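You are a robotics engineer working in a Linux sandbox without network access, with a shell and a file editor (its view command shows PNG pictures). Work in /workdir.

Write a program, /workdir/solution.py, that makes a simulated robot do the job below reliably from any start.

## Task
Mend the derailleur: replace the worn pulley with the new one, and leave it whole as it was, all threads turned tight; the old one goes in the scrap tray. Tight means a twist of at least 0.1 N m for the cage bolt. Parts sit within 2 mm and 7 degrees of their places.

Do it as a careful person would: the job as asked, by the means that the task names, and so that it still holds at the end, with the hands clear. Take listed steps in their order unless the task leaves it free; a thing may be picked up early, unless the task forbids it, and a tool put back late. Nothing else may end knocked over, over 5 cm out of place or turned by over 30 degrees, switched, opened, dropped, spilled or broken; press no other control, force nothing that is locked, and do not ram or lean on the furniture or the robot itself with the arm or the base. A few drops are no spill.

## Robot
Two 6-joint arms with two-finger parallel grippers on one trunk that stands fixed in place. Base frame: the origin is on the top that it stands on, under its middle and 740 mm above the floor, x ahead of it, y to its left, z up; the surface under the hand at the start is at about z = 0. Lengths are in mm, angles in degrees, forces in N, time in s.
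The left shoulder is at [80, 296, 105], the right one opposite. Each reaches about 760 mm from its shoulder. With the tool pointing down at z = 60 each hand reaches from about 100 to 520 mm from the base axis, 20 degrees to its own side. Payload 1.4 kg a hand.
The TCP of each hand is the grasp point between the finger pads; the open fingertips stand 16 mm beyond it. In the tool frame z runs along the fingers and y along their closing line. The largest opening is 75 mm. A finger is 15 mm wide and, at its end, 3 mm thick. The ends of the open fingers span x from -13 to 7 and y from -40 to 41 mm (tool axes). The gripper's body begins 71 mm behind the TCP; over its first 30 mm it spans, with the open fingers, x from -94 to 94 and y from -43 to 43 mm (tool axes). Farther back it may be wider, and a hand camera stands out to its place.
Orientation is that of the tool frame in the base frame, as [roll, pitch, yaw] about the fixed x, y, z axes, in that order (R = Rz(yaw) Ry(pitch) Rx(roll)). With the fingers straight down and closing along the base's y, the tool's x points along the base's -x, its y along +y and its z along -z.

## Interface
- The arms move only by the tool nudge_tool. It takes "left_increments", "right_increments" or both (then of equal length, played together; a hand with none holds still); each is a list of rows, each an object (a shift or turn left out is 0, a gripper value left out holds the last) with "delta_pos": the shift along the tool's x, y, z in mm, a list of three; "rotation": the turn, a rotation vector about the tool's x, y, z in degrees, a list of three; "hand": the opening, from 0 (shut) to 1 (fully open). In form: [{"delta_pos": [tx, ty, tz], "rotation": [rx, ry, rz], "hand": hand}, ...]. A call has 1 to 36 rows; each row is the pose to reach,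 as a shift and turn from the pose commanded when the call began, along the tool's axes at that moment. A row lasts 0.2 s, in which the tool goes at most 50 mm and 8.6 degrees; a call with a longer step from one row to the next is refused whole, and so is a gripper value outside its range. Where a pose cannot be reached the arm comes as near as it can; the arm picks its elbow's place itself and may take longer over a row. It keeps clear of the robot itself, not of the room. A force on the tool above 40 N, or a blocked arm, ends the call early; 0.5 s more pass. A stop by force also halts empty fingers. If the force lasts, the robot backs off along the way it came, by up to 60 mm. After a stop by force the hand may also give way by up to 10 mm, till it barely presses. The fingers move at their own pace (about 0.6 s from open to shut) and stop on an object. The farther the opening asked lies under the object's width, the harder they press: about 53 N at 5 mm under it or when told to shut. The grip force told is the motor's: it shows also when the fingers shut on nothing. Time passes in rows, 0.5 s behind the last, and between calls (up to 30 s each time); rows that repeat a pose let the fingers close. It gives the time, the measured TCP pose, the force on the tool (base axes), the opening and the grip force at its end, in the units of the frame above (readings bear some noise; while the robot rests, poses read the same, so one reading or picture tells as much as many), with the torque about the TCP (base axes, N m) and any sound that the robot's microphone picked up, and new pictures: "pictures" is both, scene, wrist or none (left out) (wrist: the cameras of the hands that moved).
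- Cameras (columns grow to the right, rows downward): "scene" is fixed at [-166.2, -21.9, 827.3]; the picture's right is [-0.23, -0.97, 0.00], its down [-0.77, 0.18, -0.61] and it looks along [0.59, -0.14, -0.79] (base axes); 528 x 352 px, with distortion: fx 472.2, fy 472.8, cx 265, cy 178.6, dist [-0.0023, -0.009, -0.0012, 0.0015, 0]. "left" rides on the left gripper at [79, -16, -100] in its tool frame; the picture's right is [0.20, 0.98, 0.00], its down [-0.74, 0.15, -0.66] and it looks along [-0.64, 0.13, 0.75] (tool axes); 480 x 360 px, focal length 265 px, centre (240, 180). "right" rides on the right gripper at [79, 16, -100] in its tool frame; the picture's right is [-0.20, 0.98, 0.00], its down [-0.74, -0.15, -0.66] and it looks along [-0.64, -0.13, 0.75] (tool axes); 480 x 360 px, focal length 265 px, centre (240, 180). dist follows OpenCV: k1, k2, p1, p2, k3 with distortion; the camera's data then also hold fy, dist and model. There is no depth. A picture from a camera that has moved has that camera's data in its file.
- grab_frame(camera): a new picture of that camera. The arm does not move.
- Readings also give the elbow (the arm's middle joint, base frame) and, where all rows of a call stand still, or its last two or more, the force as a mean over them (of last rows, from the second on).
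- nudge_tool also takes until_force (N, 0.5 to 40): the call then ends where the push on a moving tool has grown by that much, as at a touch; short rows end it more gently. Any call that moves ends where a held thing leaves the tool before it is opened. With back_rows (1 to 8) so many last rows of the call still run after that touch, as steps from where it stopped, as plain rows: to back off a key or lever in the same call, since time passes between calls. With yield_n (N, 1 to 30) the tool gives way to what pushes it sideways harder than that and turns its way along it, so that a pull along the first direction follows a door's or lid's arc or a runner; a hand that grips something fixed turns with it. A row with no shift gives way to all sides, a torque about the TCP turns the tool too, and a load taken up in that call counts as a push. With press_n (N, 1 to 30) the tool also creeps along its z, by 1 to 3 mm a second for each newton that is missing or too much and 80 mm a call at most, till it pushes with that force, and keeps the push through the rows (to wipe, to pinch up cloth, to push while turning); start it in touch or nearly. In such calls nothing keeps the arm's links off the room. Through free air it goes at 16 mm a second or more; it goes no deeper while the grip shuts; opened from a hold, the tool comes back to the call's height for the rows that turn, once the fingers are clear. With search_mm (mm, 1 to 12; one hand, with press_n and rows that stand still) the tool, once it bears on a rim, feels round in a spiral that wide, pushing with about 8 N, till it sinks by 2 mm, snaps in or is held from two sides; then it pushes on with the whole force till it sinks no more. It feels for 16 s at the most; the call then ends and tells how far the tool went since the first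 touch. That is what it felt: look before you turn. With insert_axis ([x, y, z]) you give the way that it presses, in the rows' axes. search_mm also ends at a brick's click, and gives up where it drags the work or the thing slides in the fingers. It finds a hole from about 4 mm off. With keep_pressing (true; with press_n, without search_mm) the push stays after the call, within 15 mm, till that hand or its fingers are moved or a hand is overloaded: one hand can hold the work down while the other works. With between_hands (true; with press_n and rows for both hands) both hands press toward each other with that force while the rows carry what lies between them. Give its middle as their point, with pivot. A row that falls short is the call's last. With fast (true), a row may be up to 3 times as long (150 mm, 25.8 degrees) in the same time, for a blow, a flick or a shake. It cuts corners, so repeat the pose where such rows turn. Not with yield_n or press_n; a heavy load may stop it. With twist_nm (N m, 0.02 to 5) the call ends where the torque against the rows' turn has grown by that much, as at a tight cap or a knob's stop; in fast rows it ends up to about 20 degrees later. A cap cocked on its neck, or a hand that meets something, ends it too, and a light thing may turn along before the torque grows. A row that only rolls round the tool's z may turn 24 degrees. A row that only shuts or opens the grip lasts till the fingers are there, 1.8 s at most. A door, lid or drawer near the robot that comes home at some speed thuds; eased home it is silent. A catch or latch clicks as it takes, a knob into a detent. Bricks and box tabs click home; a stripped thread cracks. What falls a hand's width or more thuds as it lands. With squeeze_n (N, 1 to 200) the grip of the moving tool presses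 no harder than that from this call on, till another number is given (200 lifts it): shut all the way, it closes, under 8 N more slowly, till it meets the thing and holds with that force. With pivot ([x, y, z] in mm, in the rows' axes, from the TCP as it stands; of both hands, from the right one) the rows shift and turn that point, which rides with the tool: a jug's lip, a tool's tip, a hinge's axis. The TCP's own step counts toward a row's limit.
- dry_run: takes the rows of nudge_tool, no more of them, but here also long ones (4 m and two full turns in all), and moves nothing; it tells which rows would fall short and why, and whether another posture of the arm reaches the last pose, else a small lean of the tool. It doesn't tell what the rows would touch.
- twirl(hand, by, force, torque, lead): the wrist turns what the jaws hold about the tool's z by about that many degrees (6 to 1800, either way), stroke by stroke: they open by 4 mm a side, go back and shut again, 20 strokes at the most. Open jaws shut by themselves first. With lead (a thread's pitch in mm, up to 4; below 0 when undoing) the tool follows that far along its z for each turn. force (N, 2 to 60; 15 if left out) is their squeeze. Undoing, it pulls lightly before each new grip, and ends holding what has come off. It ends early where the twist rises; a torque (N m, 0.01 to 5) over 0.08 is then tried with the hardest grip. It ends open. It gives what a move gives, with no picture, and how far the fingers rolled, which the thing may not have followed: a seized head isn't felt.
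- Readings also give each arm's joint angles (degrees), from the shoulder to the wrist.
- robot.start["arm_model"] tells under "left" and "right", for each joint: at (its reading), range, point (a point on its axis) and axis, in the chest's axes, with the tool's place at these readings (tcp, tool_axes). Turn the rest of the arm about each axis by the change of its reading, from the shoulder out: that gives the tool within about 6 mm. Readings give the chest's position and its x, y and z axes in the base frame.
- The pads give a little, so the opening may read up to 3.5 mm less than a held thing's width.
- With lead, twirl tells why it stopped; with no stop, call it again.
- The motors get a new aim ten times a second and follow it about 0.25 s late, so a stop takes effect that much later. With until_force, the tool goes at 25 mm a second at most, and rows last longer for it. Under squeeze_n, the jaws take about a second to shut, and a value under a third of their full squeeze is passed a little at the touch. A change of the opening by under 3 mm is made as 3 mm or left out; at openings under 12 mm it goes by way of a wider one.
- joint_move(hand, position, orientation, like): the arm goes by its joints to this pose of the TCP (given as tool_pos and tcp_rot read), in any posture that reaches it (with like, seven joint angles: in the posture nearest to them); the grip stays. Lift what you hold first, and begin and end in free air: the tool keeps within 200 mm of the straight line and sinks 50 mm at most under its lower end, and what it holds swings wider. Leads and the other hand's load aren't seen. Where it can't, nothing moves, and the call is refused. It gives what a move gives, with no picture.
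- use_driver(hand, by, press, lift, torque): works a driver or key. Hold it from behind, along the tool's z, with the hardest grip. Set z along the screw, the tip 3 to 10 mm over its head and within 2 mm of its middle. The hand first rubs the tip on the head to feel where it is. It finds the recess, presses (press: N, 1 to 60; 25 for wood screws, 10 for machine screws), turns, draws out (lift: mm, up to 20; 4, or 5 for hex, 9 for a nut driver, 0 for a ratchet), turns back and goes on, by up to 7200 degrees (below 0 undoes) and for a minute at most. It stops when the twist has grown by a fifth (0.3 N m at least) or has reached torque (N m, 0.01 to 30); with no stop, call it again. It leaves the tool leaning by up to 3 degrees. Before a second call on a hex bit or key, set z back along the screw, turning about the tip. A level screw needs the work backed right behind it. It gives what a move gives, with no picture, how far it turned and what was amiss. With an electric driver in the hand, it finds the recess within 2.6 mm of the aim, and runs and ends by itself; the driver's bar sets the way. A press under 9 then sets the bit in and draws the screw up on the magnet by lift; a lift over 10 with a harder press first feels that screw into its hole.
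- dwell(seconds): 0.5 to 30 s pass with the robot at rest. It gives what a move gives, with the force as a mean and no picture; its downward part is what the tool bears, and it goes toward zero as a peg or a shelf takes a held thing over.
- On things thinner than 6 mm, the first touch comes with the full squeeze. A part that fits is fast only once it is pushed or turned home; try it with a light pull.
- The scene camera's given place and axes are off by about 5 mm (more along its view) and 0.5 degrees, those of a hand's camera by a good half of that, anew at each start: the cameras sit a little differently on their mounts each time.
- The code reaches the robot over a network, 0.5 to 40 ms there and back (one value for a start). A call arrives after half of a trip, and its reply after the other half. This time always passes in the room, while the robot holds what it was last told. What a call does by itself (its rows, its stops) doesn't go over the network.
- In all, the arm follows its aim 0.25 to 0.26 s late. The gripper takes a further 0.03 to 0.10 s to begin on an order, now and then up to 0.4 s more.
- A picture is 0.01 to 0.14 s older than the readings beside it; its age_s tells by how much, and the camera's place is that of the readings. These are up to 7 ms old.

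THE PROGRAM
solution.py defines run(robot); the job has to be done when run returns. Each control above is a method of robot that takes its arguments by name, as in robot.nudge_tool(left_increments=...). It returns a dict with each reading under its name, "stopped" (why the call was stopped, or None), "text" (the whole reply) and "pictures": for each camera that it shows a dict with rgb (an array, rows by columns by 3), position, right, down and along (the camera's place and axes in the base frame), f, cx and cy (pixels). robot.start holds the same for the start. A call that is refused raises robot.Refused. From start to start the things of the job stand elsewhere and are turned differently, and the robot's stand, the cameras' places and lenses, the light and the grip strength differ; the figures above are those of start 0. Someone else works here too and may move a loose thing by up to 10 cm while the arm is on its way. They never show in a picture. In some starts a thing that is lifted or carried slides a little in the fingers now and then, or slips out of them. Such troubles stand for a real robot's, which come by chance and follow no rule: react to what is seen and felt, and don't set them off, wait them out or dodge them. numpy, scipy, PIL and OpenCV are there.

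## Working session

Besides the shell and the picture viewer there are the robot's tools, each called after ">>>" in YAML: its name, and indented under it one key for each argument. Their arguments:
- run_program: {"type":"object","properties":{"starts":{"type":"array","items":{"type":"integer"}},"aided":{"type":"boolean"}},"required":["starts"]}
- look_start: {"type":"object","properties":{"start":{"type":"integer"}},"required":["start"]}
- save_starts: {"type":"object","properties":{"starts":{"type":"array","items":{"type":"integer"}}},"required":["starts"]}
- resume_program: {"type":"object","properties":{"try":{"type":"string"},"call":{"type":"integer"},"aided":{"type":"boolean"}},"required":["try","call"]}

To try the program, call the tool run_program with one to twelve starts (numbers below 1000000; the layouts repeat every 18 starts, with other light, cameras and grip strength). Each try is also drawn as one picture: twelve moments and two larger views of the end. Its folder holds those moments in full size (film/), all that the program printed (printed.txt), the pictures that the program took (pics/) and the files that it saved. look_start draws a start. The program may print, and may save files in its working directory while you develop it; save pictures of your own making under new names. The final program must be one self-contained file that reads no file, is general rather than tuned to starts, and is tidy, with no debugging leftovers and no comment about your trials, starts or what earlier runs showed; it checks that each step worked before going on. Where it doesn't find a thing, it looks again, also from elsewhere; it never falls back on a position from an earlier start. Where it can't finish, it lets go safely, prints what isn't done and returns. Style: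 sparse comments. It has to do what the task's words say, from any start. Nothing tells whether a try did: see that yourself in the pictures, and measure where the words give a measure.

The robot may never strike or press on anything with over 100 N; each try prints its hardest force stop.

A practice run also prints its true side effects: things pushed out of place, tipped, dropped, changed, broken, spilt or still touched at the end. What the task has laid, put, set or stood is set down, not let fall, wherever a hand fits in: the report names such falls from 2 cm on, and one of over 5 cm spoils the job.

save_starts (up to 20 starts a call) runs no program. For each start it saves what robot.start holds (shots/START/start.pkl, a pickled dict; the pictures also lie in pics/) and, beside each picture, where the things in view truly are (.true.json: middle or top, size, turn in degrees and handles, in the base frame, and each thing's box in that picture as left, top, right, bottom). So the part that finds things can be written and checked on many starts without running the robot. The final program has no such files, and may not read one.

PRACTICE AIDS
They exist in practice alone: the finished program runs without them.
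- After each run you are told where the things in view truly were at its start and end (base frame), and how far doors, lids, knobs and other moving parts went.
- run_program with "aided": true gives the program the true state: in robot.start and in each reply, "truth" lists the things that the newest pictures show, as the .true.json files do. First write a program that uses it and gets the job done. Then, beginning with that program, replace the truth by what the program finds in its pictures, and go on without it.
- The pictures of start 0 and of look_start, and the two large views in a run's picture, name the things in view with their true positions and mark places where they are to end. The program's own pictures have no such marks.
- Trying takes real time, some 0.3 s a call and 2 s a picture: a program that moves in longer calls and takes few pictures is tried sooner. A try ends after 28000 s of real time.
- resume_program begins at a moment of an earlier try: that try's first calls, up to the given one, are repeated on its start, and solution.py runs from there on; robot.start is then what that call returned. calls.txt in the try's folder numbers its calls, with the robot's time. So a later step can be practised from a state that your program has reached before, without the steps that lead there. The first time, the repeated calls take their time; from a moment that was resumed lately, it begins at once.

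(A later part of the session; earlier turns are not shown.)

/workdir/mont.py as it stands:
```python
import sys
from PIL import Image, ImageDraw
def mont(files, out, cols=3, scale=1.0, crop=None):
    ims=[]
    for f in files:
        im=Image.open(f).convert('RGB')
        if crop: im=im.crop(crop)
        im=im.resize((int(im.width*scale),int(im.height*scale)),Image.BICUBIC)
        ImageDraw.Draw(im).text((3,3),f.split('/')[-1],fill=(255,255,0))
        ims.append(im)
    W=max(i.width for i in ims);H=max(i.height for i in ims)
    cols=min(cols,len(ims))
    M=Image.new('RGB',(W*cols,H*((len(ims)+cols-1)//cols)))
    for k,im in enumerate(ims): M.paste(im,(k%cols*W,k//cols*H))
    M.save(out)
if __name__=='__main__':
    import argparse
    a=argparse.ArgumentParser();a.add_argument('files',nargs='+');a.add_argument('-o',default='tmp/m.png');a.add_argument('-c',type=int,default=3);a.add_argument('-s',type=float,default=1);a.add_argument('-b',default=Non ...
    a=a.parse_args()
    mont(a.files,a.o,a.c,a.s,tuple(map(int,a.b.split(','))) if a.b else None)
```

>>> run_program:
  starts: [1,3]
  aided: true

```text
start 1: the program ran to its end; ended at 78 s after 66 calls; force stops 0; side effects: none; picture: runs/004_start1/film.png
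truly, at the start (base frame, mm): guide pulley middle [341.0, -203.0, 67.0], turned -45.0 degrees; new pulley middle [360.0, -281.0, 5.0], turned -11.0 degrees; cage plate middle [366.0, -228.0, 80.0], turned -45.0 degrees; cage bolt middle [341.0, -202.0, 75.0], turned -45.0 degrees; cage bolt middle [392.0, -253.0, 75.0], turned -45.0 degrees; worn pulley middle [392.0, -254.0, 67.0], turned -45.0 degrees; scrap tray top [225.0, -30.0, 4.0], turned -45.0 degrees; derailleur parts board middle [564.0, -419.0, 26.0], turned -66.0 degrees; hex driver middle [629.0, -467.0, 84.0], turned -66.0 degrees; scrap tray middle [225.0, -30.0, 13.0], turned -45.0 degrees; derailleur leaflet middle [567.0, 33.0, 133.0], turned -36.0 degrees
truly, at the end (base frame, mm): guide pulley middle [341.0, -203.0, 67.0], turned -45.0 degrees; new pulley middle [360.0, -281.0, 5.0], turned -11.0 degrees; cage plate middle [366.0, -228.0, 80.0], turned -45.0 degrees; cage bolt middle [341.0, -202.0, 75.0], turned -45.0 degrees; cage bolt middle [392.0, -253.0, 75.0], turned -45.0 degrees; worn pulley middle [392.0, -254.0, 67.0], turned -45.0 degrees; scrap tray top [225.0, -30.0, 4.0], turned -45.0 degrees; derailleur parts board middle [564.0, -419.0, 26.0], turned -66.0 degrees; scrap tray middle [225.0, -30.0, 13.0], turned -45.0 degrees; hex driver middle [629.0, -467.0, 84.0], turned -66.0 degrees; derailleur leaflet middle [567.0, 33.0, 133.0], turned -36.0 degrees
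[-0.8 -1.   0.2] [-0.2 -0.1 -0.2] [-0.5, 0.2, -0.2] [3.2, 10.1, 0.0, 95.5, 71.9, 82.8, 63.7] None []
52.1 [ 338.2 -243.   130.6] err [0.1 0.4 0. ] [ 0.3  0.1 -0.4] [0.9, 0.9, 0.9] [5.7, 1.4, 0.0, 101.5, 67.8, 88.9, 36.4] None []
53.5 [ 354.6 -258.6  128.2] err [-1.4  0.1  0.3] [ 0.1 -0.2 -0.1] [-0.6, -0.2, -0.9] [7.3, 8.5, 0.0, 93.7, 73.0, 97.6, 36.6] None []
55.0 [ 369.9 -201.8  129.8] err [-0.9 -0.3  0.9] [-0.2 -0.  -0.1] [-0.4, -0.5, -1.3] [10.2, 14.5, 0.0, 87.1, 74.4, 85.4, 40.5] None []
56.9 [ 349.  -227.2  133.8] err [ 1.1  0.2 -1.1] [-0.1  0.2 -0.2] [0.1, 0.0, 0.4] [10.1, 13.0, 0.0, 88.3, 76.3, 85.3, 10.4] None []
58.2 [ 358.6 -207.9  119.8] err [ 0.2 -0.4 -0.6] [-0.1  0.1 -0.1] [0.3, 1.2, 0.3] [18.7, 11.0, 0.0, 93.0, 68.5, 97.7, 17.9] None []
59.5 [ 325.5 -203.1  136.5] err [ 2.2 -1.5 -0. ] [-0.1  0.   0.1] [0.2, -0.4, 0.6] [19.1, 2.7, 0.0, 98.3, 69.2, 94.0, 18.6] None []
61.5 [ 357.3 -272.8  131.1] err [-0.8 -1.2 -0.1] [-0.1 -0.3 -0. ] [0.5, -0.1, -0.7] [6.0, 5.6, 0.0, 96.5, 68.5, 85.8, -23.3] None []
62.6 [ 350.4 -260.   131. ] err [-1.7 -2.8 -0.7] [-0.2  0.4 -0.2] [-0.1, -0.2, 0.1] [7.2, 3.6, 0.0, 98.8, 67.5, 84.1, -21.5] None []
63.9 [ 334.8 -247.4  137.4] err [-1.7 -1.1 -0.2] [ 0.1 -0.  -0.2] [-0.5, -1.5, -0.3] [13.1, 5.5, 0.0, 95.3, 73.8, 89.7, -16.7] None []
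65.9 [ 333.7 -259.7  138. ] err [-0.2  0.1 -0.5] [-0.3 -0.1 -0.2] [-0.4, -0.3, -0.4] [12.9, -2.8, 0.0, 103.8, 67.9, 86.6, -46.0] None []
67.2 [ 377.1 -244.4  134.2] err [-1.5 -0.7  0.2] [-0.  -0.2 -0.4] [-1.3, 0.1, -0.4] [13.2, 13.6, 0.0, 86.4, 76.1, 85.5, -46.2] None []
68.7 [ 325.5 -252.6  119.1] err [-0.1  0.2 -1.1] [0.  0.4 0.2] [-1.5, 0.4, -0.7] [18.9, 3.3, 0.0, 103.0, 70.7, 94.0, -41.6] None []
70.6 [ 388.5 -235.   124.9] err [-1.  -1.6  0.8] [-0.1 -0.2 -0.4] [-1.5, -0.5, -0.5] [19.9, 17.0, 0.0, 85.5, 78.5, 93.7, -69.6] None []
72.0 [ 393.6 -249.8  130.8] err [-0.5 -0.4  0.2] [-0.   0.2  0. ] [0.8, 0.2, 1.2] [14.6, 11.4, 0.0, 90.3, 73.1, 87.6, -75.2] None []
73.3 [ 370.8 -237.   136.7] err [-0.1 -1.  -0.8] [-0.1  0.2  0. ] [1.4, -0.2, 0.6] [17.6, 4.5, 0.0, 97.2, 69.8, 87.6, -71.9] None []
75.2 [ 374.3 -253.   119.9] err [-0.2 -1.8 -0.8] [ 0.   0.3 -0.2] [0.8, -1.0, 0.4] [20.2, -0.9, 0.0, 109.5, 61.8, 97.8, -95.7] None []
76.5 [ 406.1 -243.4  121.4] err [-1.4 -0.  -0.6] [ 0.  -0.4 -0.1] [-1.0, 0.3, 0.1] [16.4, 5.8, 0.0, 100.4, 63.7, 89.7, -98.3] None []
77.6 [ 389.9 -258.7  125.5] err [ 0.   1.1 -0.8] [0.1 0.3 0.2] [-0.3, 1.7, 0.2] [16.2, 4.3, 0.0, 101.4, 67.1, 92.7, -99.2] None []

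start 3: the program ran to its end; ended at 79 s after 66 calls; force stops 0; side effects: none; picture: runs/004_start3/film.png
truly, at the start (base frame, mm): guide pulley middle [341.0, -273.0, 67.0], turned -45.0 degrees; new pulley middle [492.0, -462.0, 16.0], turned -62.0 degrees; cage plate middle [366.0, -298.0, 80.0], turned -45.0 degrees; cage bolt middle [341.0, -273.0, 75.0], turned -45.0 degrees; cage bolt middle [392.0, -324.0, 75.0], turned -45.0 degrees; worn pulley middle [392.0, -324.0, 67.0], turned -45.0 degrees; derailleur parts board middle [618.0, -437.0, 26.0], turned -30.0 degrees; scrap tray middle [225.0, -100.0, 13.0], turned -45.0 degrees; hex driver middle [698.0, -438.0, 84.0], turned -30.0 degrees; derailleur leaflet middle [566.0, -1.0, 133.0], turned -52.0 degrees
truly, at the end (base frame, mm): guide pulley middle [341.0, -273.0, 67.0], turned -45.0 degrees; new pulley middle [492.0, -462.0, 16.0], turned -62.0 degrees; cage plate middle [366.0, -298.0, 80.0], turned -45.0 degrees; cage bolt middle [341.0, -273.0, 75.0], turned -45.0 degrees; cage bolt middle [392.0, -324.0, 75.0], turned -45.0 degrees; worn pulley middle [392.0, -324.0, 67.0], turned -45.0 degrees; derailleur parts board middle [618.0, -437.0, 26.0], turned -30.0 degrees; scrap tray middle [225.0, -100.0, 13.0], turned -45.0 degrees; hex driver middle [698.0, -438.0, 84.0], turned -30.0 degrees; derailleur leaflet middle [566.0, -1.0, 133.0], turned -52.0 degrees
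9] err [-0.5  1.6  0.4] [-0.  -0.2  0. ] [0.0, -0.3, -0.3] [-8.9, 11.3, 0.0, 94.0, 73.7, 82.2, 51.2] None []
53.2 [ 338.2 -313.   130.6] err [1.  0.5 0.3] [ 0.2  0.1 -0.3] [0.8, -0.9, -0.9] [-8.0, 2.0, 0.0, 100.7, 68.4, 86.8, 22.7] None []
54.5 [ 354.6 -328.6  128.2] err [-0.   0.5  0.2] [ 0.2 -0.3  0.2] [-1.4, -0.2, -0.3] [-5.4, 8.0, 0.0, 94.4, 71.2, 96.2, 23.7] None []
56.1 [ 369.9 -271.8  129.8] err [-0.7 -2.2  0.5] [-0.1 -0.2 -0.2] [-0.6, -0.3, -0.3] [-2.0, 13.5, 0.0, 88.5, 74.9, 84.6, 28.5] None []
58.0 [ 349.  -297.2  133.8] err [-0.  -0.6 -1.2] [ 0.1  0.1 -0. ] [0.8, -0.1, 0.4] [-2.3, 11.9, 0.0, 89.7, 76.9, 84.7, -2.1] None []
59.4 [ 358.6 -277.9  119.8] err [-0.1 -0.8 -1.5] [0.3 0.2 0.1] [-1.6, -1.0, -0.3] [6.4, 7.1, 0.0, 97.7, 66.2, 95.5, 5.4] None []
60.8 [ 325.5 -273.1  136.5] err [ 0.8 -0.9 -0.3] [-0.1 -0.1  0.1] [0.6, 0.3, 0.8] [5.7, -1.1, 0.0, 102.2, 68.4, 91.6, 5.4] None []
62.7 [ 357.3 -342.8  131.1] err [-2.1  0.7 -0.1] [-0.2 -0.   0. ] [-0.2, 0.0, -0.6] [-6.6, 6.0, 0.0, 96.0, 70.0, 83.9, -35.8] None []
63.9 [ 350.4 -330.   131. ] err [ 0.1 -2.   0. ] [-0.4  0.1  0. ] [0.8, -0.2, -0.2] [-5.9, 4.0, 0.0, 98.1, 69.1, 82.1, -34.7] None []
65.2 [ 334.8 -317.4  137.4] err [0.3 0.3 1. ] [ 0.2 -0.2 -0.1] [-0.5, -0.6, -0.1] [0.0, 4.1, 0.0, 96.6, 74.0, 88.4, -29.8] None []
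67.2 [ 333.7 -329.7  138. ] err [ 0.5 -0.3  0.9] [-0.2  0.2  0. ] [0.8, 0.8, 0.4] [-2.0, -3.6, 0.0, 104.2, 69.8, 83.8, -61.0] None []
68.5 [ 377.1 -314.4  134.2] err [0.5 0.6 1.9] [ 0.1 -0.1 -0.1] [-0.7, -0.8, -0.8] [1.5, 12.4, 0.0, 87.5, 77.3, 84.7, -58.3] None []
70.1 [ 325.5 -322.6  119.1] err [ 0.9  1.6 -0. ] [0.3 0.2 0.2] [0.6, 0.3, 0.2] [5.1, 0.0, 0.0, 106.2, 69.9, 92.9, -55.3] None []
72.0 [ 388.5 -305.   124.9] err [-0.7  0.4 -0.8] [ 0.2 -0.  -0.4] [-0.8, -0.5, -0.5] [8.6, 13.1, 0.0, 90.8, 76.5, 93.5, -81.0] None []
73.4 [ 393.6 -319.8  130.8] err [-0.8  0.  -0.5] [-0.1  0.2  0. ] [0.3, 0.5, -1.0] [2.5, 9.2, 0.0, 93.1, 73.1, 86.7, -87.2] None []
74.7 [ 370.8 -307.   136.7] err [-0.5 -0.7 -0.4] [-0.2  0.2  0.1] [0.5, -0.4, 0.5] [4.4, 1.7, 0.0, 100.1, 70.5, 85.8, -85.1] None []
76.7 [ 374.3 -323.   119.9] err [-0.2 -0.5 -0.2] [ 0.2  0.  -0.3] [-0.1, -0.3, -0.2] [6.0, -5.0, 0.0, 113.3, 60.2, 95.1, -109.6] None []
78.0 [ 406.1 -313.4  121.4] err [-1.5 -0.   0.1] [-0.3 -0.  -0.3] [-0.8, -0.4, 0.0] [3.5, 3.6, 0.0, 102.7, 64.4, 87.8, -110.8] None []
79.2 [ 389.9 -328.7  125.5] err [-0.6  2.7  0.8] [0.3 0.2 0.1] [-0.4, 0.5, -0.9] [3.0, 1.4, 0.0, 104.0, 66.8, 90.9, -112.2] None []
```

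```bash
cd /workdir; sed -n '9,60p' runs/004_start1/printed.txt | cut -c1-110; cd runs/004_start3/pics; ls | tr '\n' ' '; python3 ../../../mont.py $(ls *_right.png | sed -n '2,8p;9,32p' | awk 'NR<=7&&NR%2==1||NR>7&&NR%2==0') -o /workdir/tmp/m.png -c 4
```

```text
left_elbow: [102.0, 299.9, 368.1]
right_tool_pos: [397.4, -297.7, 119.6]
right_tcp_rot: [-180.0, -0.5, 179.8]
right_contact_force: [3.0, 0.8, 0.6]
right_wrist_torque: [-0.05, 0.03, 0.01]
right_width: 74.9
right_finger_force: 0.0
right_joint angles: [0.3, 25.1, 0.0, 75.1, 80.3, 90.0, 0.5]
right_elbow: [192.0, -298.9, 344.1]
chest position: [0.0, 0.1, 105.1]
chest axes: [[1.0, 0.0, 0.0], [0.0, 1.0, 0.0], [0.0, 0.0, 1.0]]
2.1 [ 366. -228.  125.] err [ 0.3  0.3 -1.2] [0.1 0.4 0.1] [1.8, -0.3, 0.4] [11.6, 19.2, 0.0, 82.4, 78.7, 89.8
dwell [366.4, -227.8, 123.7] [179.8, -0.4, -179.9]
dwell [366.4, -227.8, 123.7] [179.8, -0.4, -179.9]
dwell [366.3, -227.8, 123.7] [179.8, -0.4, -179.9]
5.8 [ 366.7 -228.   125. ] err [-0.4  0.2 -1.3] [0.2 0.4 0.1] [0.9, 0.2, -0.2] [11.5, 19.2, 0.0, 82.4, 78.7, 8
6.5 [ 367.4 -228.   125. ] err [-1.   0.2 -1.3] [0.2 0.4 0.1] [-0.2, -0.1, -0.6] [11.5, 19.2, 0.0, 82.4, 78.8,
7.2 [ 368.1 -228.   125. ] err [-1.4 -0.2 -0.9] [ 0.2  0.3 -0. ] [-0.8, -0.1, -1.2] [11.4, 19.2, 0.0, 82.3, 78
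7.9 [ 368.8 -228.   125. ] err [-1.1 -0.7  0.4] [ 0.2  0.1 -0.1] [-1.5, -0.2, -0.7] [11.3, 19.3, 0.0, 81.9, 78
8.6 [ 369.5 -228.   125. ] err [-0.9  0.4  0.6] [0.2 0.  0. ] [-1.0, 0.1, -0.3] [11.5, 19.4, 0.0, 81.6, 78.9, 
9.4 [ 368.8 -228.   125. ] err [-0.2  0.4  0.7] [ 0.2 -0.1  0. ] [-1.2, -0.4, -0.3] [11.5, 19.4, 0.0, 81.6, 78
10.1 [ 368.1 -228.   125. ] err [0.1 0.1 0.1] [ 0.2 -0.  -0. ] [0.1, -0.4, -0.2] [11.4, 19.4, 0.0, 81.8, 78.8,
10.8 [ 367.4 -228.   125. ] err [0.8 0.1 0.1] [ 0.2 -0.  -0. ] [0.2, 0.2, 0.2] [11.4, 19.4, 0.0, 81.8, 78.8, 8
11.5 [ 366.7 -228.   125. ] err [1.5 0.  0.1] [ 0.2 -0.  -0. ] [0.2, 0.5, 0.5] [11.4, 19.4, 0.0, 81.8, 78.8, 8
12.2 [ 366. -228.  125.] err [ 0.4 -0.1 -1. ] [ 0.2  0.4 -0. ] [-0.2, 0.7, 0.2] [11.5, 19.2, 0.0, 82.3, 78.8, 
12.9 [ 366.  -227.3  125. ] err [ 0.2 -0.3 -1.1] [ 0.1  0.4 -0. ] [0.4, 0.1, 0.6] [11.6, 19.2, 0.0, 82.3, 78.8
13.6 [ 366.  -226.6  125. ] err [-0.1 -0.4 -1.2] [ 0.1  0.4 -0. ] [-0.6, -0.4, 0.1] [11.7, 19.3, 0.0, 82.3, 78
14.4 [ 366.  -225.9  125. ] err [-0.2 -0.4 -1.3] [ 0.1  0.4 -0. ] [0.0, -0.6, 0.2] [11.8, 19.3, 0.0, 82.3, 78.
15.1 [ 366.  -225.2  125. ] err [-0.3 -0.8 -0.8] [ 0.1  0.4 -0. ] [-0.2, 0.1, 0.2] [11.9, 19.3, 0.0, 82.2, 78.
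15.8 [ 366.  -224.5  125. ] err [-0.3 -1.5 -0.8] [ 0.1  0.4 -0. ] [0.1, -0.1, -0.2] [11.9, 19.3, 0.0, 82.2, 78
16.5 [ 366.  -225.2  125. ] err [-0.1 -1.  -0.9] [ 0.2  0.4 -0. ] [0.2, -0.6, -0.4] [11.8, 19.3, 0.0, 82.2, 78
17.2 [ 366.  -225.9  125. ] err [ 0.  -0.5 -0.8] [ 0.2  0.4 -0. ] [1.0, 0.2, 0.7] [11.8, 19.2, 0.0, 82.2, 78.9
17.9 [ 366.  -226.6  125. ] err [-0.1  0.3 -0.8] [ 0.2  0.4 -0. ] [0.5, -0.5, 0.2] [11.8, 19.2, 0.0, 82.2, 78.
18.6 [ 366.  -227.3  125. ] err [ 0.5  0.1 -0.6] [ 0.2  0.3 -0.1] [1.0, 0.2, 0.6] [11.6, 19.2, 0.0, 82.2, 78.9
19.3 [ 366. -228.  125.] err [ 0.1  0.5 -0.6] [ 0.2  0.4 -0.1] [0.6, 0.4, 0.0] [11.6, 19.1, 0.0, 82.3, 78.9, 8
20.1 [ 366.  -228.   125.7] err [-0.3  0.8 -1.1] [ 0.1  0.4 -0. ] [0.0, 0.5, -0.1] [11.7, 19.1, 0.0, 82.3, 78.
20.8 [ 366.  -228.   126.4] err [-0.4  0.4 -1.5] [ 0.1  0.4 -0. ] [0.3, -0.3, 0.2] [11.6, 19.2, 0.0, 82.3, 79.
21.5 [ 366.  -228.   127.1] err [-0.3  0.4 -2.2] [ 0.1  0.4 -0. ] [-0.2, 0.1, 0.0] [11.6, 19.2, 0.0, 82.3, 79.
22.2 [ 366.  -228.   127.8] err [-0.3  0.3 -2.8] [ 0.1  0.4 -0.1] [-0.1, 0.3, -0.6] [11.6, 19.1, 0.0, 82.3, 79
22.9 [ 366.  -228.   128.5] err [-0.3  0.4 -2.6] [ 0.1  0.4 -0.1] [-0.4, 0.1, -0.4] [11.6, 19.1, 0.0, 82.0, 79
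23.6 [ 366.  -228.   127.8] err [-0.1  0.9 -2. ] [ 0.2  0.3 -0. ] [0.1, 0.3, -0.2] [11.7, 19.1, 0.0, 82.0, 79.
24.3 [ 366.  -228.   127.1] err [-0.2  0.8 -1.3] [ 0.2  0.3 -0. ] [1.3, 0.7, -0.4] [11.6, 19.1, 0.0, 82.0, 79.
25.0 [ 366.  -228.   126.4] err [-0.1  0.5 -0.6] [ 0.2  0.3 -0. ] [0.5, 0.6, 0.1] [11.6, 19.1, 0.0, 82.0, 79.1
25.7 [ 366.  -228.   125.7] err [ 0.   1.  -0.1] [ 0.2  0.2 -0. ] [1.1, 0.0, -0.1] [11.7, 19.1, 0.0, 82.1, 79.
26.4 [ 366. -228.  125.] err [-0.7  0.8 -1.1] [ 0.2  0.3 -0. ] [1.3, 0.8, 1.2] [11.7, 19.0, 0.0, 82.6, 78.7, 8
views
29.0 [ 326. -348.  125.] err [-0.1  0.1 -1.1] [ 0.1  0.4 -0. ] [-0.5, 0.3, -0.3] [-8.8, 9.4, 0.0, 94.7, 76.3, 
30.7 [ 326. -348.  125.] err [-0.1  0.1 -0.6] [ 0. -0. -0.] [-0.3, 0.2, 1.6] [-8.8, 9.0, 0.0, 95.0, 76.0, 90.0
32.4 [ 326. -348.  125.] err [-0.4  0.2 -0.7] [ 0.   0.1 -0. ] [-0.2, 0.2, 0.8] [-8.8, 9.0, 0.0, 95.0, 76.1, 9
34.1 [ 326. -348.  125.] err [-0.4  0.3 -0.7] [-0.   0.1  0.1] [-0.5, 0.3, 0.7] [-8.7, 9.0, 0.0, 95.0, 76.1, 9
35.9 [ 326. -348.  125.] err [-0.4  0.4 -0.7] [-0.   0.1  0.1] [-0.3, -0.1, 0.5] [-8.7, 9.0, 0.0, 95.0, 76.1, 
37.6 [ 326. -348.  125.] err [-0.4  0.4 -0.7] [-0.   0.1  0.1] [0.7, 0.5, 0.5] [-8.7, 9.0, 0.0, 95.0, 76.1, 90
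000_left.json 000_left.png 000_right.json 000_right.png 000_scene.json 000_scene.png 041_right.json 041_right.png 042_right.json 042_right.png 044_right.json 044_right.png 045_right.json 045_right.png 046_right.json 046_right.png 048_right.json 048_right.png 049_right.json 049_right.png 050_right.json 050_right.png 052_right.json 052_right.png 053_right.json 053_right.png 054_right.json 054_right.png 055_right.json 055_right.png 057_right.json 057_right.png 058_right.json 058_right.png 059_right.json 059_right.png 060_right.json 060_right.png 062_right.json 062_right.png 063_right.json 063_right.png 064_right.json 064_right.png 065_right.json 065_right.png 067_right.json 067_right.png 068_right.json 068_right.png 069_right.json 069_right.png 070_right.json 070_right.png 072_right.json 072_right.png 073_right.json 073_right.png 074_right.json 074_right.png 075_right.json 075_right.png 077_right.json 077_right.png 078_right.json 078_right.png 079_right.json 079_right.png 
```

View /workdir/tmp/m.png

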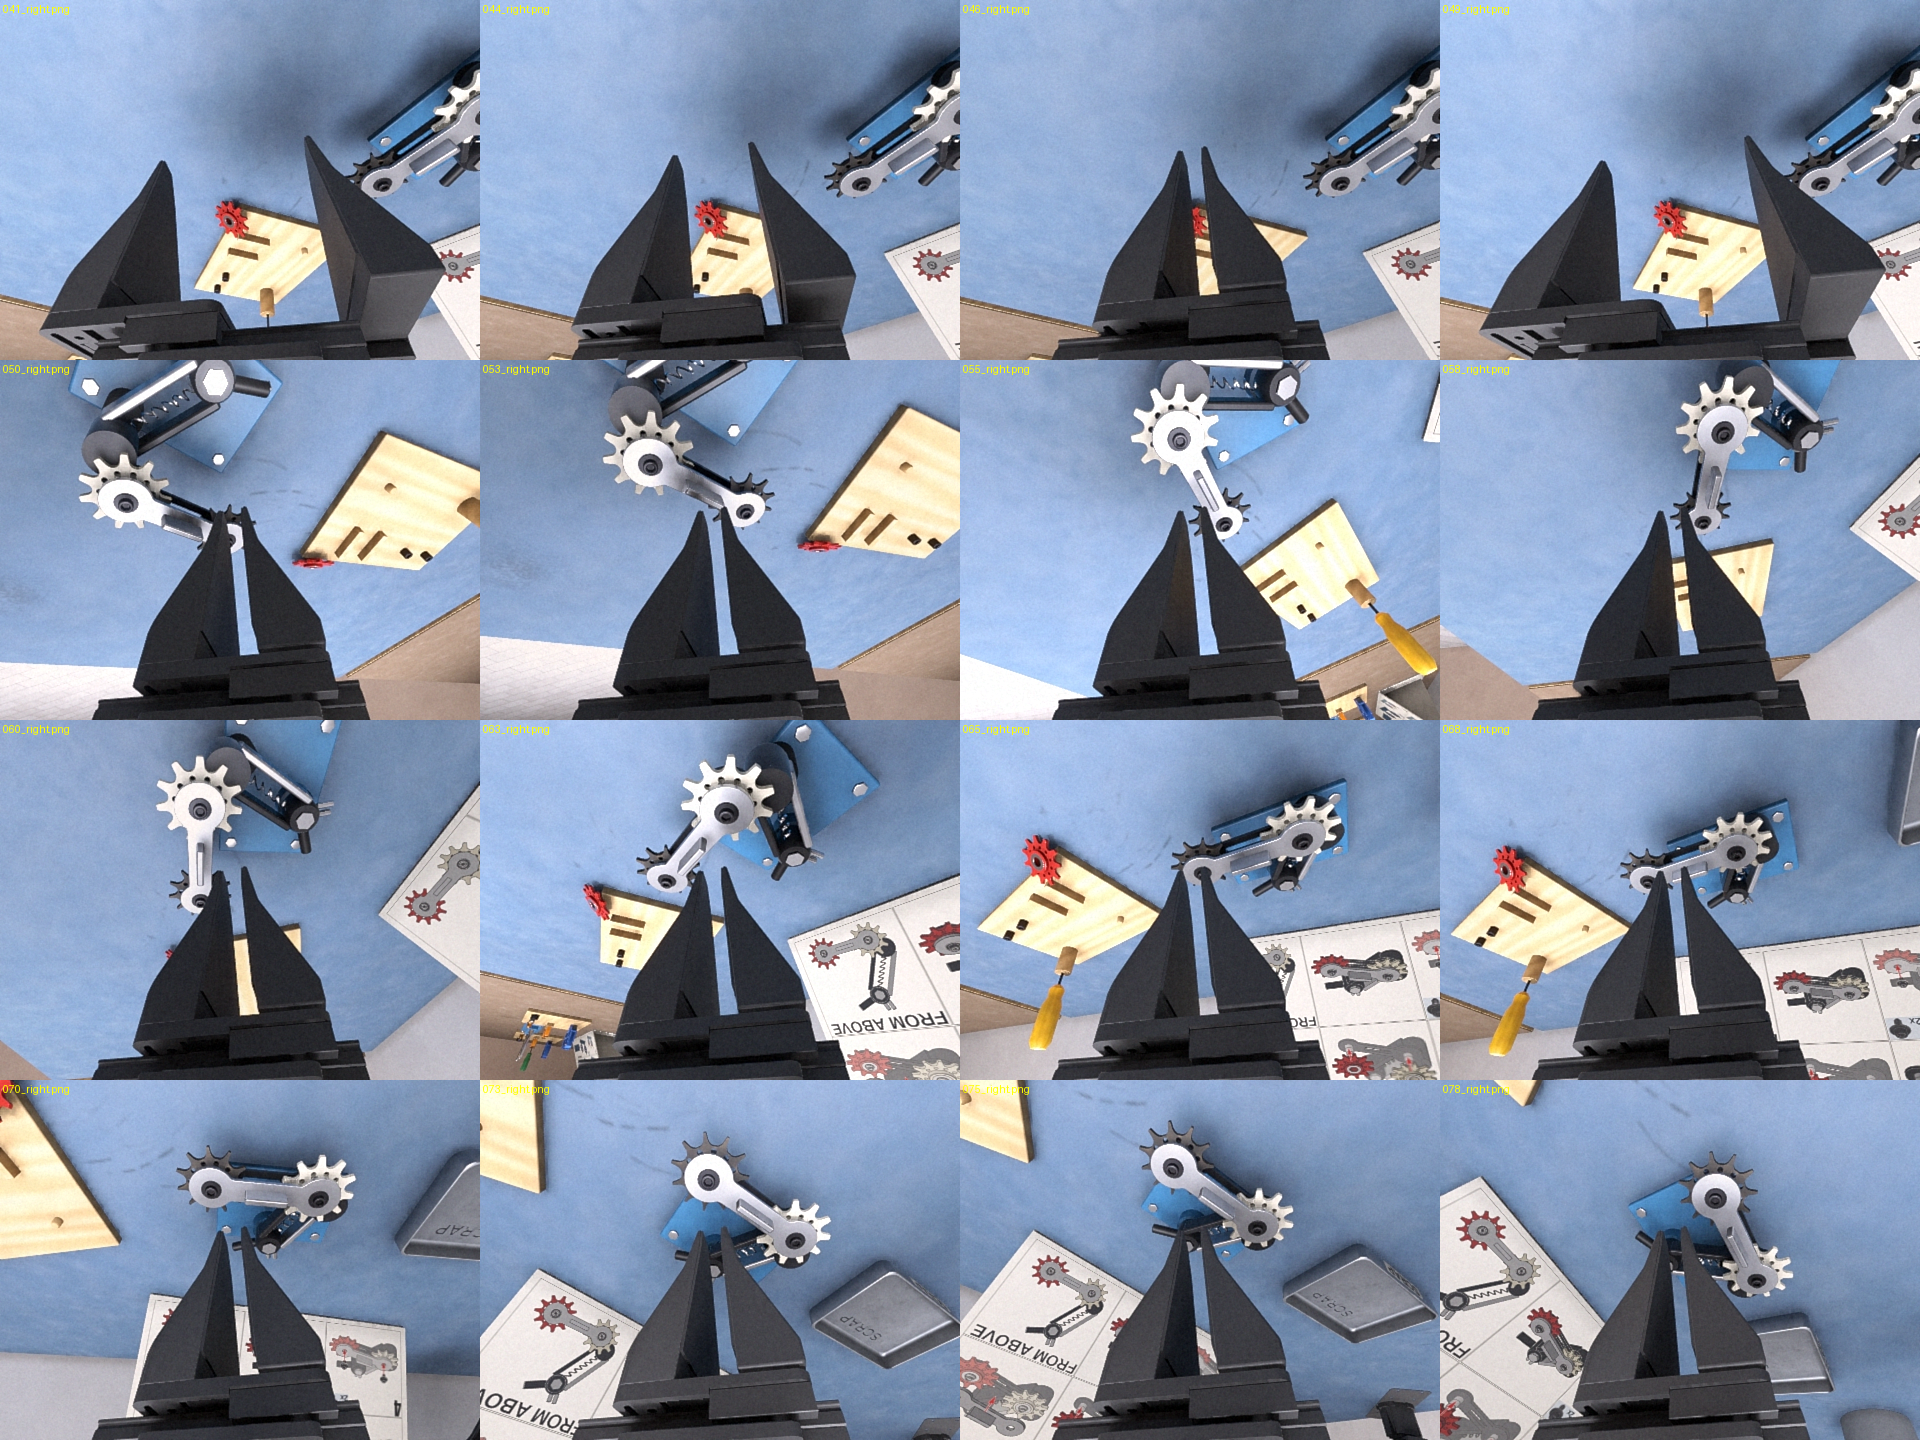

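```bash
cd /workdir; cat > dev.py <<'EOF'
import pickle, numpy as np, cv2
from scipy.spatial.transform import Rotation as Rot
np.set_printoptions(suppress=True, precision=2, linewidth=200)
def load(d): return pickle.load(open(f'/workdir/runs/{d}/log.pkl','rb'))
def campose(c):
    R=np.stack([c['right'],c['down'],c['along']],1); u,s,v=np.linalg.svd(R)
    return np.array(c['position'],float), u@v
def proj(P,p,R,f=265.2,cx=240.,cy=180.):
    q=(np.atleast_2d(P)-p)@R
    return np.stack([cx+f*q[:,0]/q[:,2],cy+f*q[:,1]/q[:,2]],1)
def tile(ims,cols,out):
    H=max(i.shape[0] for i in ims);W=max(i.shape[1] for i in ims)
    cols=min(cols,len(ims))
    M=np.zeros(((len(ims)+cols-1)//cols*H,cols*W,3),np.uint8)
    for k,im in enumerate(ims): M[k//cols*H:k//cols*H+im.shape[0],k%cols*W:k%cols*W+im.shape[1]]=im if im.ndim==3 else im[...,None]
    cv2.imwrite(out,M[...,::-1])
def grid(im,box,s):
    x0,y0,x1,y1=box
    o=cv2.resize(im[y0:y1,x0:x1],None,fx=s,fy=s,interpolation=cv2.INTER_CUBIC).copy()
    st=20 if s<5 else 10
    for x in range((x0+st-1)//st*st,x1,st):
        X=int((x-x0+.5)*s); cv2.line(o,(X,0),(X,8),(255,255,0)); cv2.putText(o,str(x),(X-10,20),0,.35,(255,255,0))
        for y in range((y0+st-1)//st*st,y1,st): cv2.circle(o,(X,int((y-y0+.5)*s)),1,(255,255,0),-1)
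    for y in range((y0+st-1)//st*st,y1,st):
        Y=int((y-y0+.5)*s); cv2.putText(o,str(y),(2,Y+3),0,.35,(255,255,0))
    return o
EOF
cat > tmp/ba0.py <<'EOF'
import sys; sys.path.insert(0,'/workdir')
from dev import *
from scipy.optimize import least_squares
from scipy.sparse import lil_matrix
for run in ('004_start1','004_start3'):
    L=load(run); V=[r for r in L if 'right' in r['pictures']][8:]
    T={t['name']:np.array(t['centre']) for t in L[0]['truth'] if 'centre' in t}
    ims=[]
    for r in V[::3]:
        c=r['pictures']['right']; p,R=campose(c); im=c['rgb'].copy()
        for n in ('guide pulley','worn pulley','new pulley'):
            u=proj(T[n]+[0,0,10 if n[0]!='n' else 5],p,R)[0]; cv2.drawMarker(im,tuple(np.round(u).astype(int).tolist()),(0,255,0),0,10)
        ims.append(im[:260])
    tile(ims,4,f'tmp/{run}.png')
a=cv2.imread('tmp/004_start1.png');b=cv2.imread('tmp/004_start3.png');cv2.imwrite('tmp/m.png',np.vstack([a,b]))
EOF
python3 tmp/ba0.py
```

```text
(no output)
```

View /workdir/tmp/m.png

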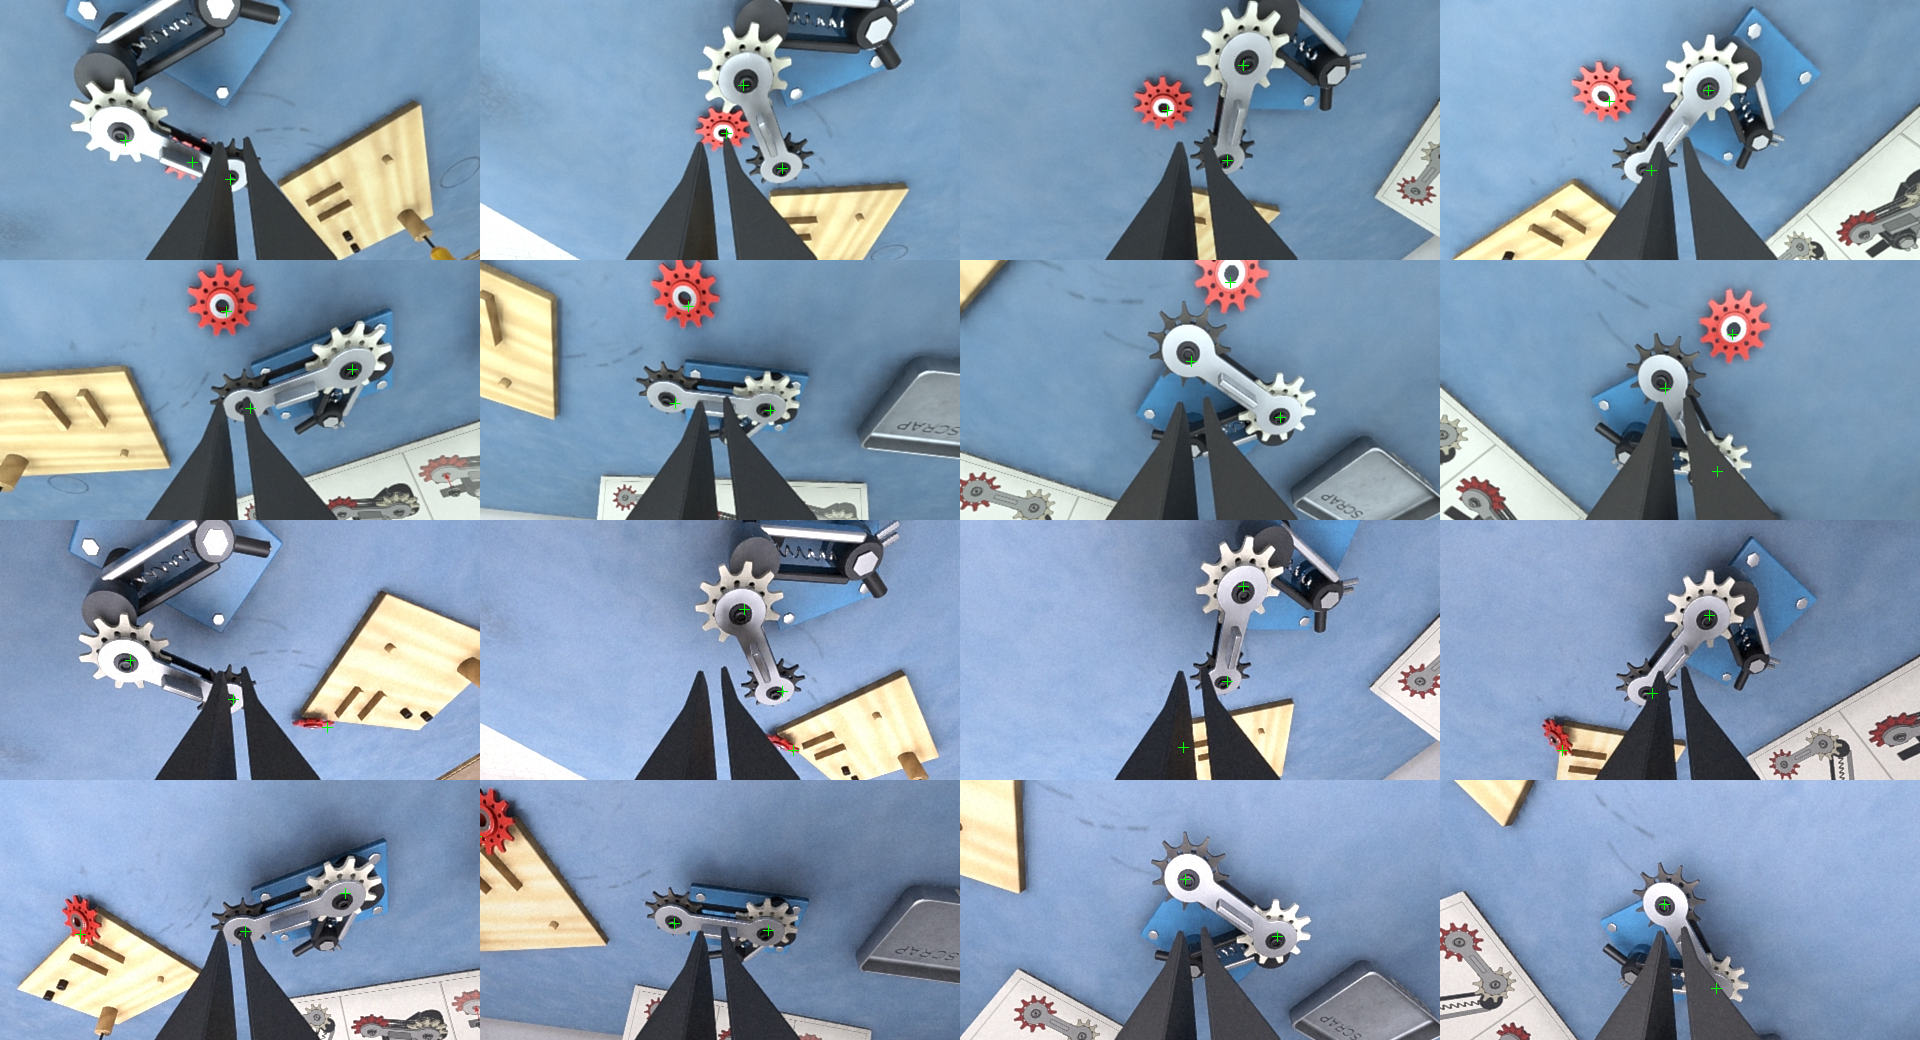

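```bash
cd /workdir; cat >> dev.py <<'EOF'
def ortho(im,p,R,z,box,s,f=265.2):
    x0,y0,x1,y1=box
    xs=np.arange(x0,x1,1/s);ys=np.arange(y1,y0,-1/s)
    X,Y=np.meshgrid(xs,ys);P=np.stack([X,Y,np.full_like(X,z)],-1).reshape(-1,3)
    u=proj(P,p,R,f).reshape(*X.shape,2).astype(np.float32)
    return cv2.remap(im,u[...,0]-.5,u[...,1]-.5,cv2.INTER_CUBIC)
def ogrid(o,box,s,st=10):
    o=o.copy();x0,y0,x1,y1=box
    for x in range(-(-x0//st)*st,x1,st):
        cv2.putText(o,str(x),(int((x-x0)*s)-8,12),0,.35,(255,255,0))
        for y in range(-(-y0//st)*st,y1,st): cv2.circle(o,(int((x-x0)*s),int((y1-y)*s)),1,(255,0,255),-1)
    for y in range(-(-y0//st)*st,y1,st): cv2.putText(o,str(y),(0,int((y1-y)*s)+3),0,.35,(255,255,0))
    return o
RD=Rot.from_euler('z',-45,degrees=True).as_matrix()
EOF
cat > tmp/o1.py <<'EOF'
import sys; sys.path.insert(0,'/workdir')
from dev import *
L=load('004_start3'); V=[r for r in L if 'right' in r['pictures']][8:]
O=np.array([341.2,-273.2,0])
ims=[]
for i,z in ((0,5),(0,55),(9,76),(9,69),(21,76),(12,5)):
    c=V[i]['pictures']['right']; p,R=campose(c); p=RD.T@(p-O);R=RD.T@R
    box=(-45,-30,105,100)
    ims.append(ogrid(ortho(c['rgb'],p,R,z,box,4.2),box,4.2))
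tile(ims,3,'tmp/m.png')
EOF
python3 tmp/o1.py
```

```text
(no output)
```

View /workdir/tmp/m.png

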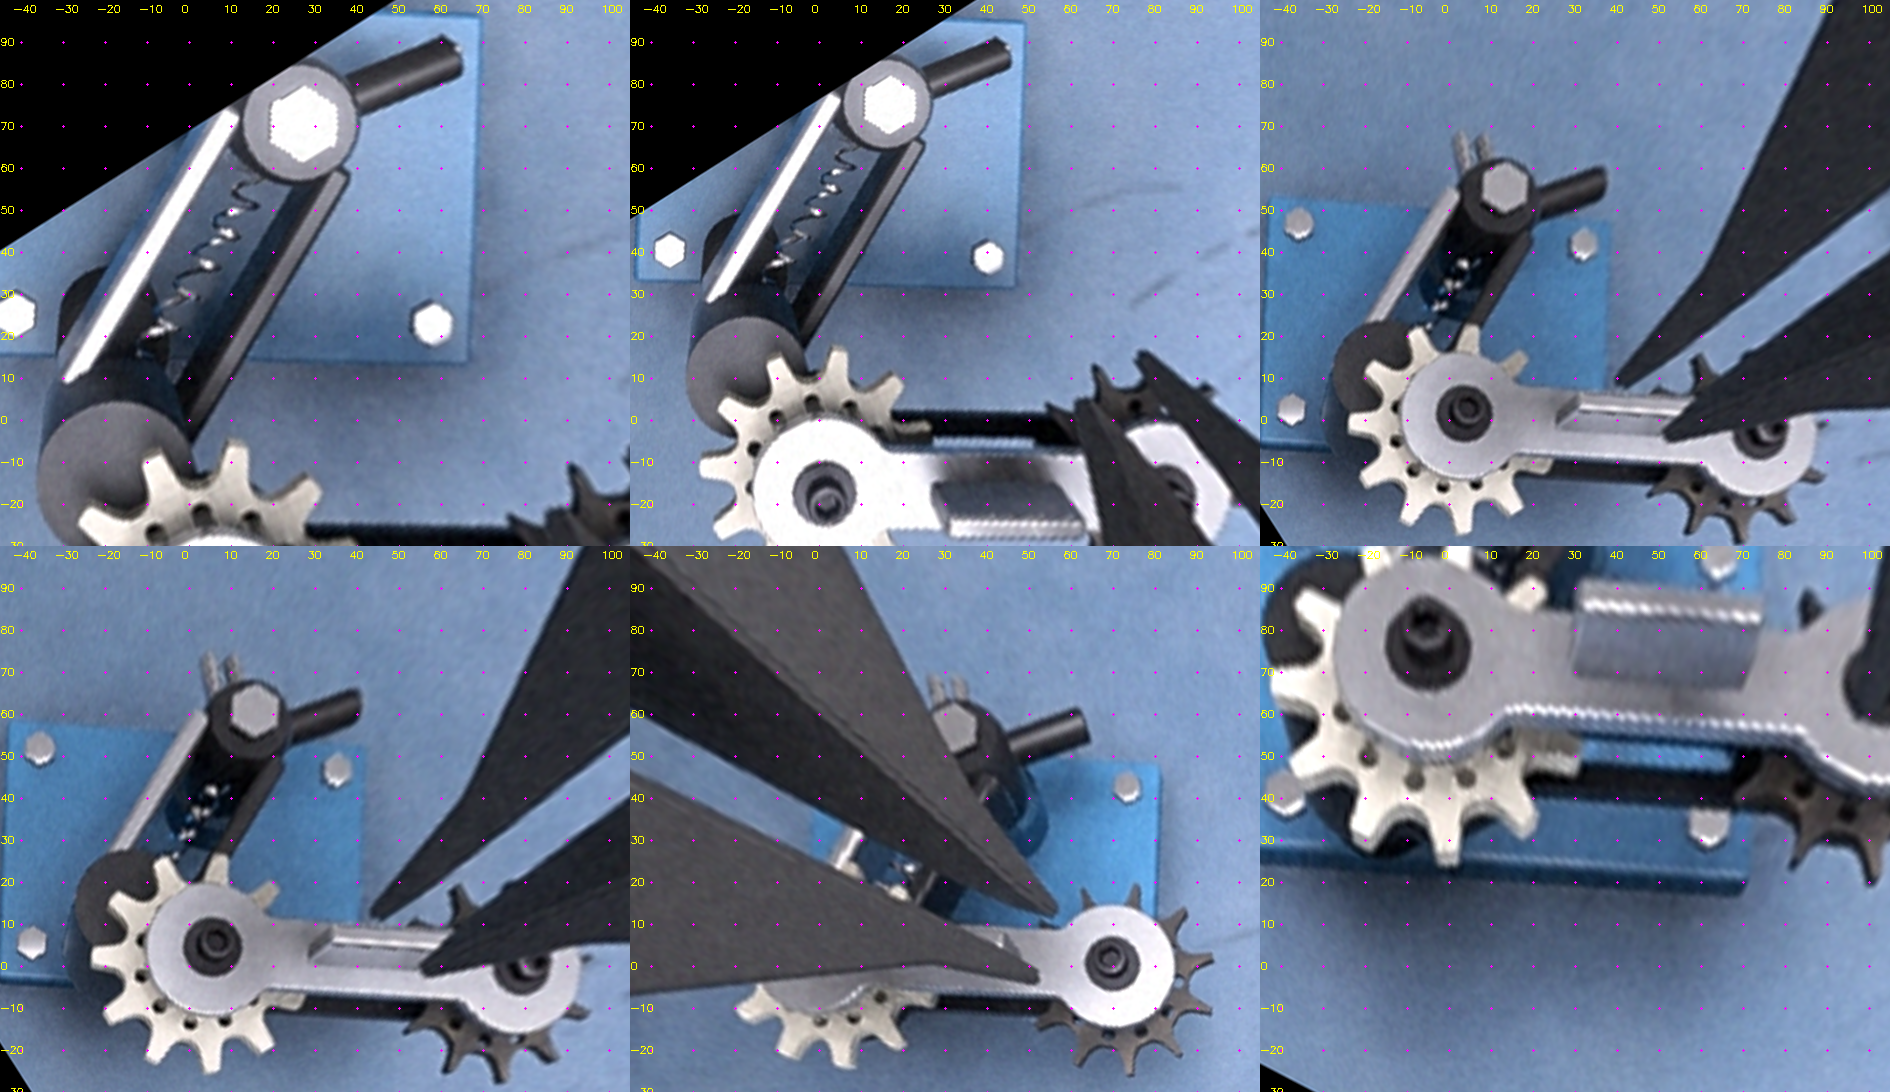

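```bash
cd /workdir; cat > tmp/f1.py <<'EOF'
import sys; sys.path.insert(0,'/workdir')
from dev import *
L=load('004_start3'); V=[r for r in L if 'right' in r['pictures']][1:8]
print([r['right_width'] for r in V])
def g(im): return (255*(im/255.)**.6).astype(np.uint8)
ims=[grid(g(V[0]['pictures']['right']['rgb']),(135,140,195,220),8),grid(g(V[0]['pictures']['right']['rgb']),(290,125,350,205),8),grid(g(V[4]['pictures']['right']['rgb']),(200,135,260,215),8),grid(g(V[5]['pictures']['right']['rgb']),(200,135,260,215),8)]
tile(ims,4,'tmp/m.png')
tile([grid(g(V[i]['pictures']['right']['rgb']),(20,120,460,360),2) for i in (0,2,4,5)],2,'tmp/m2.png')
EOF
python3 tmp/f1.py
```

```text
[75.0, 56.0, 38.1, 19.0, 10.1, 0.0, 75.0]
```

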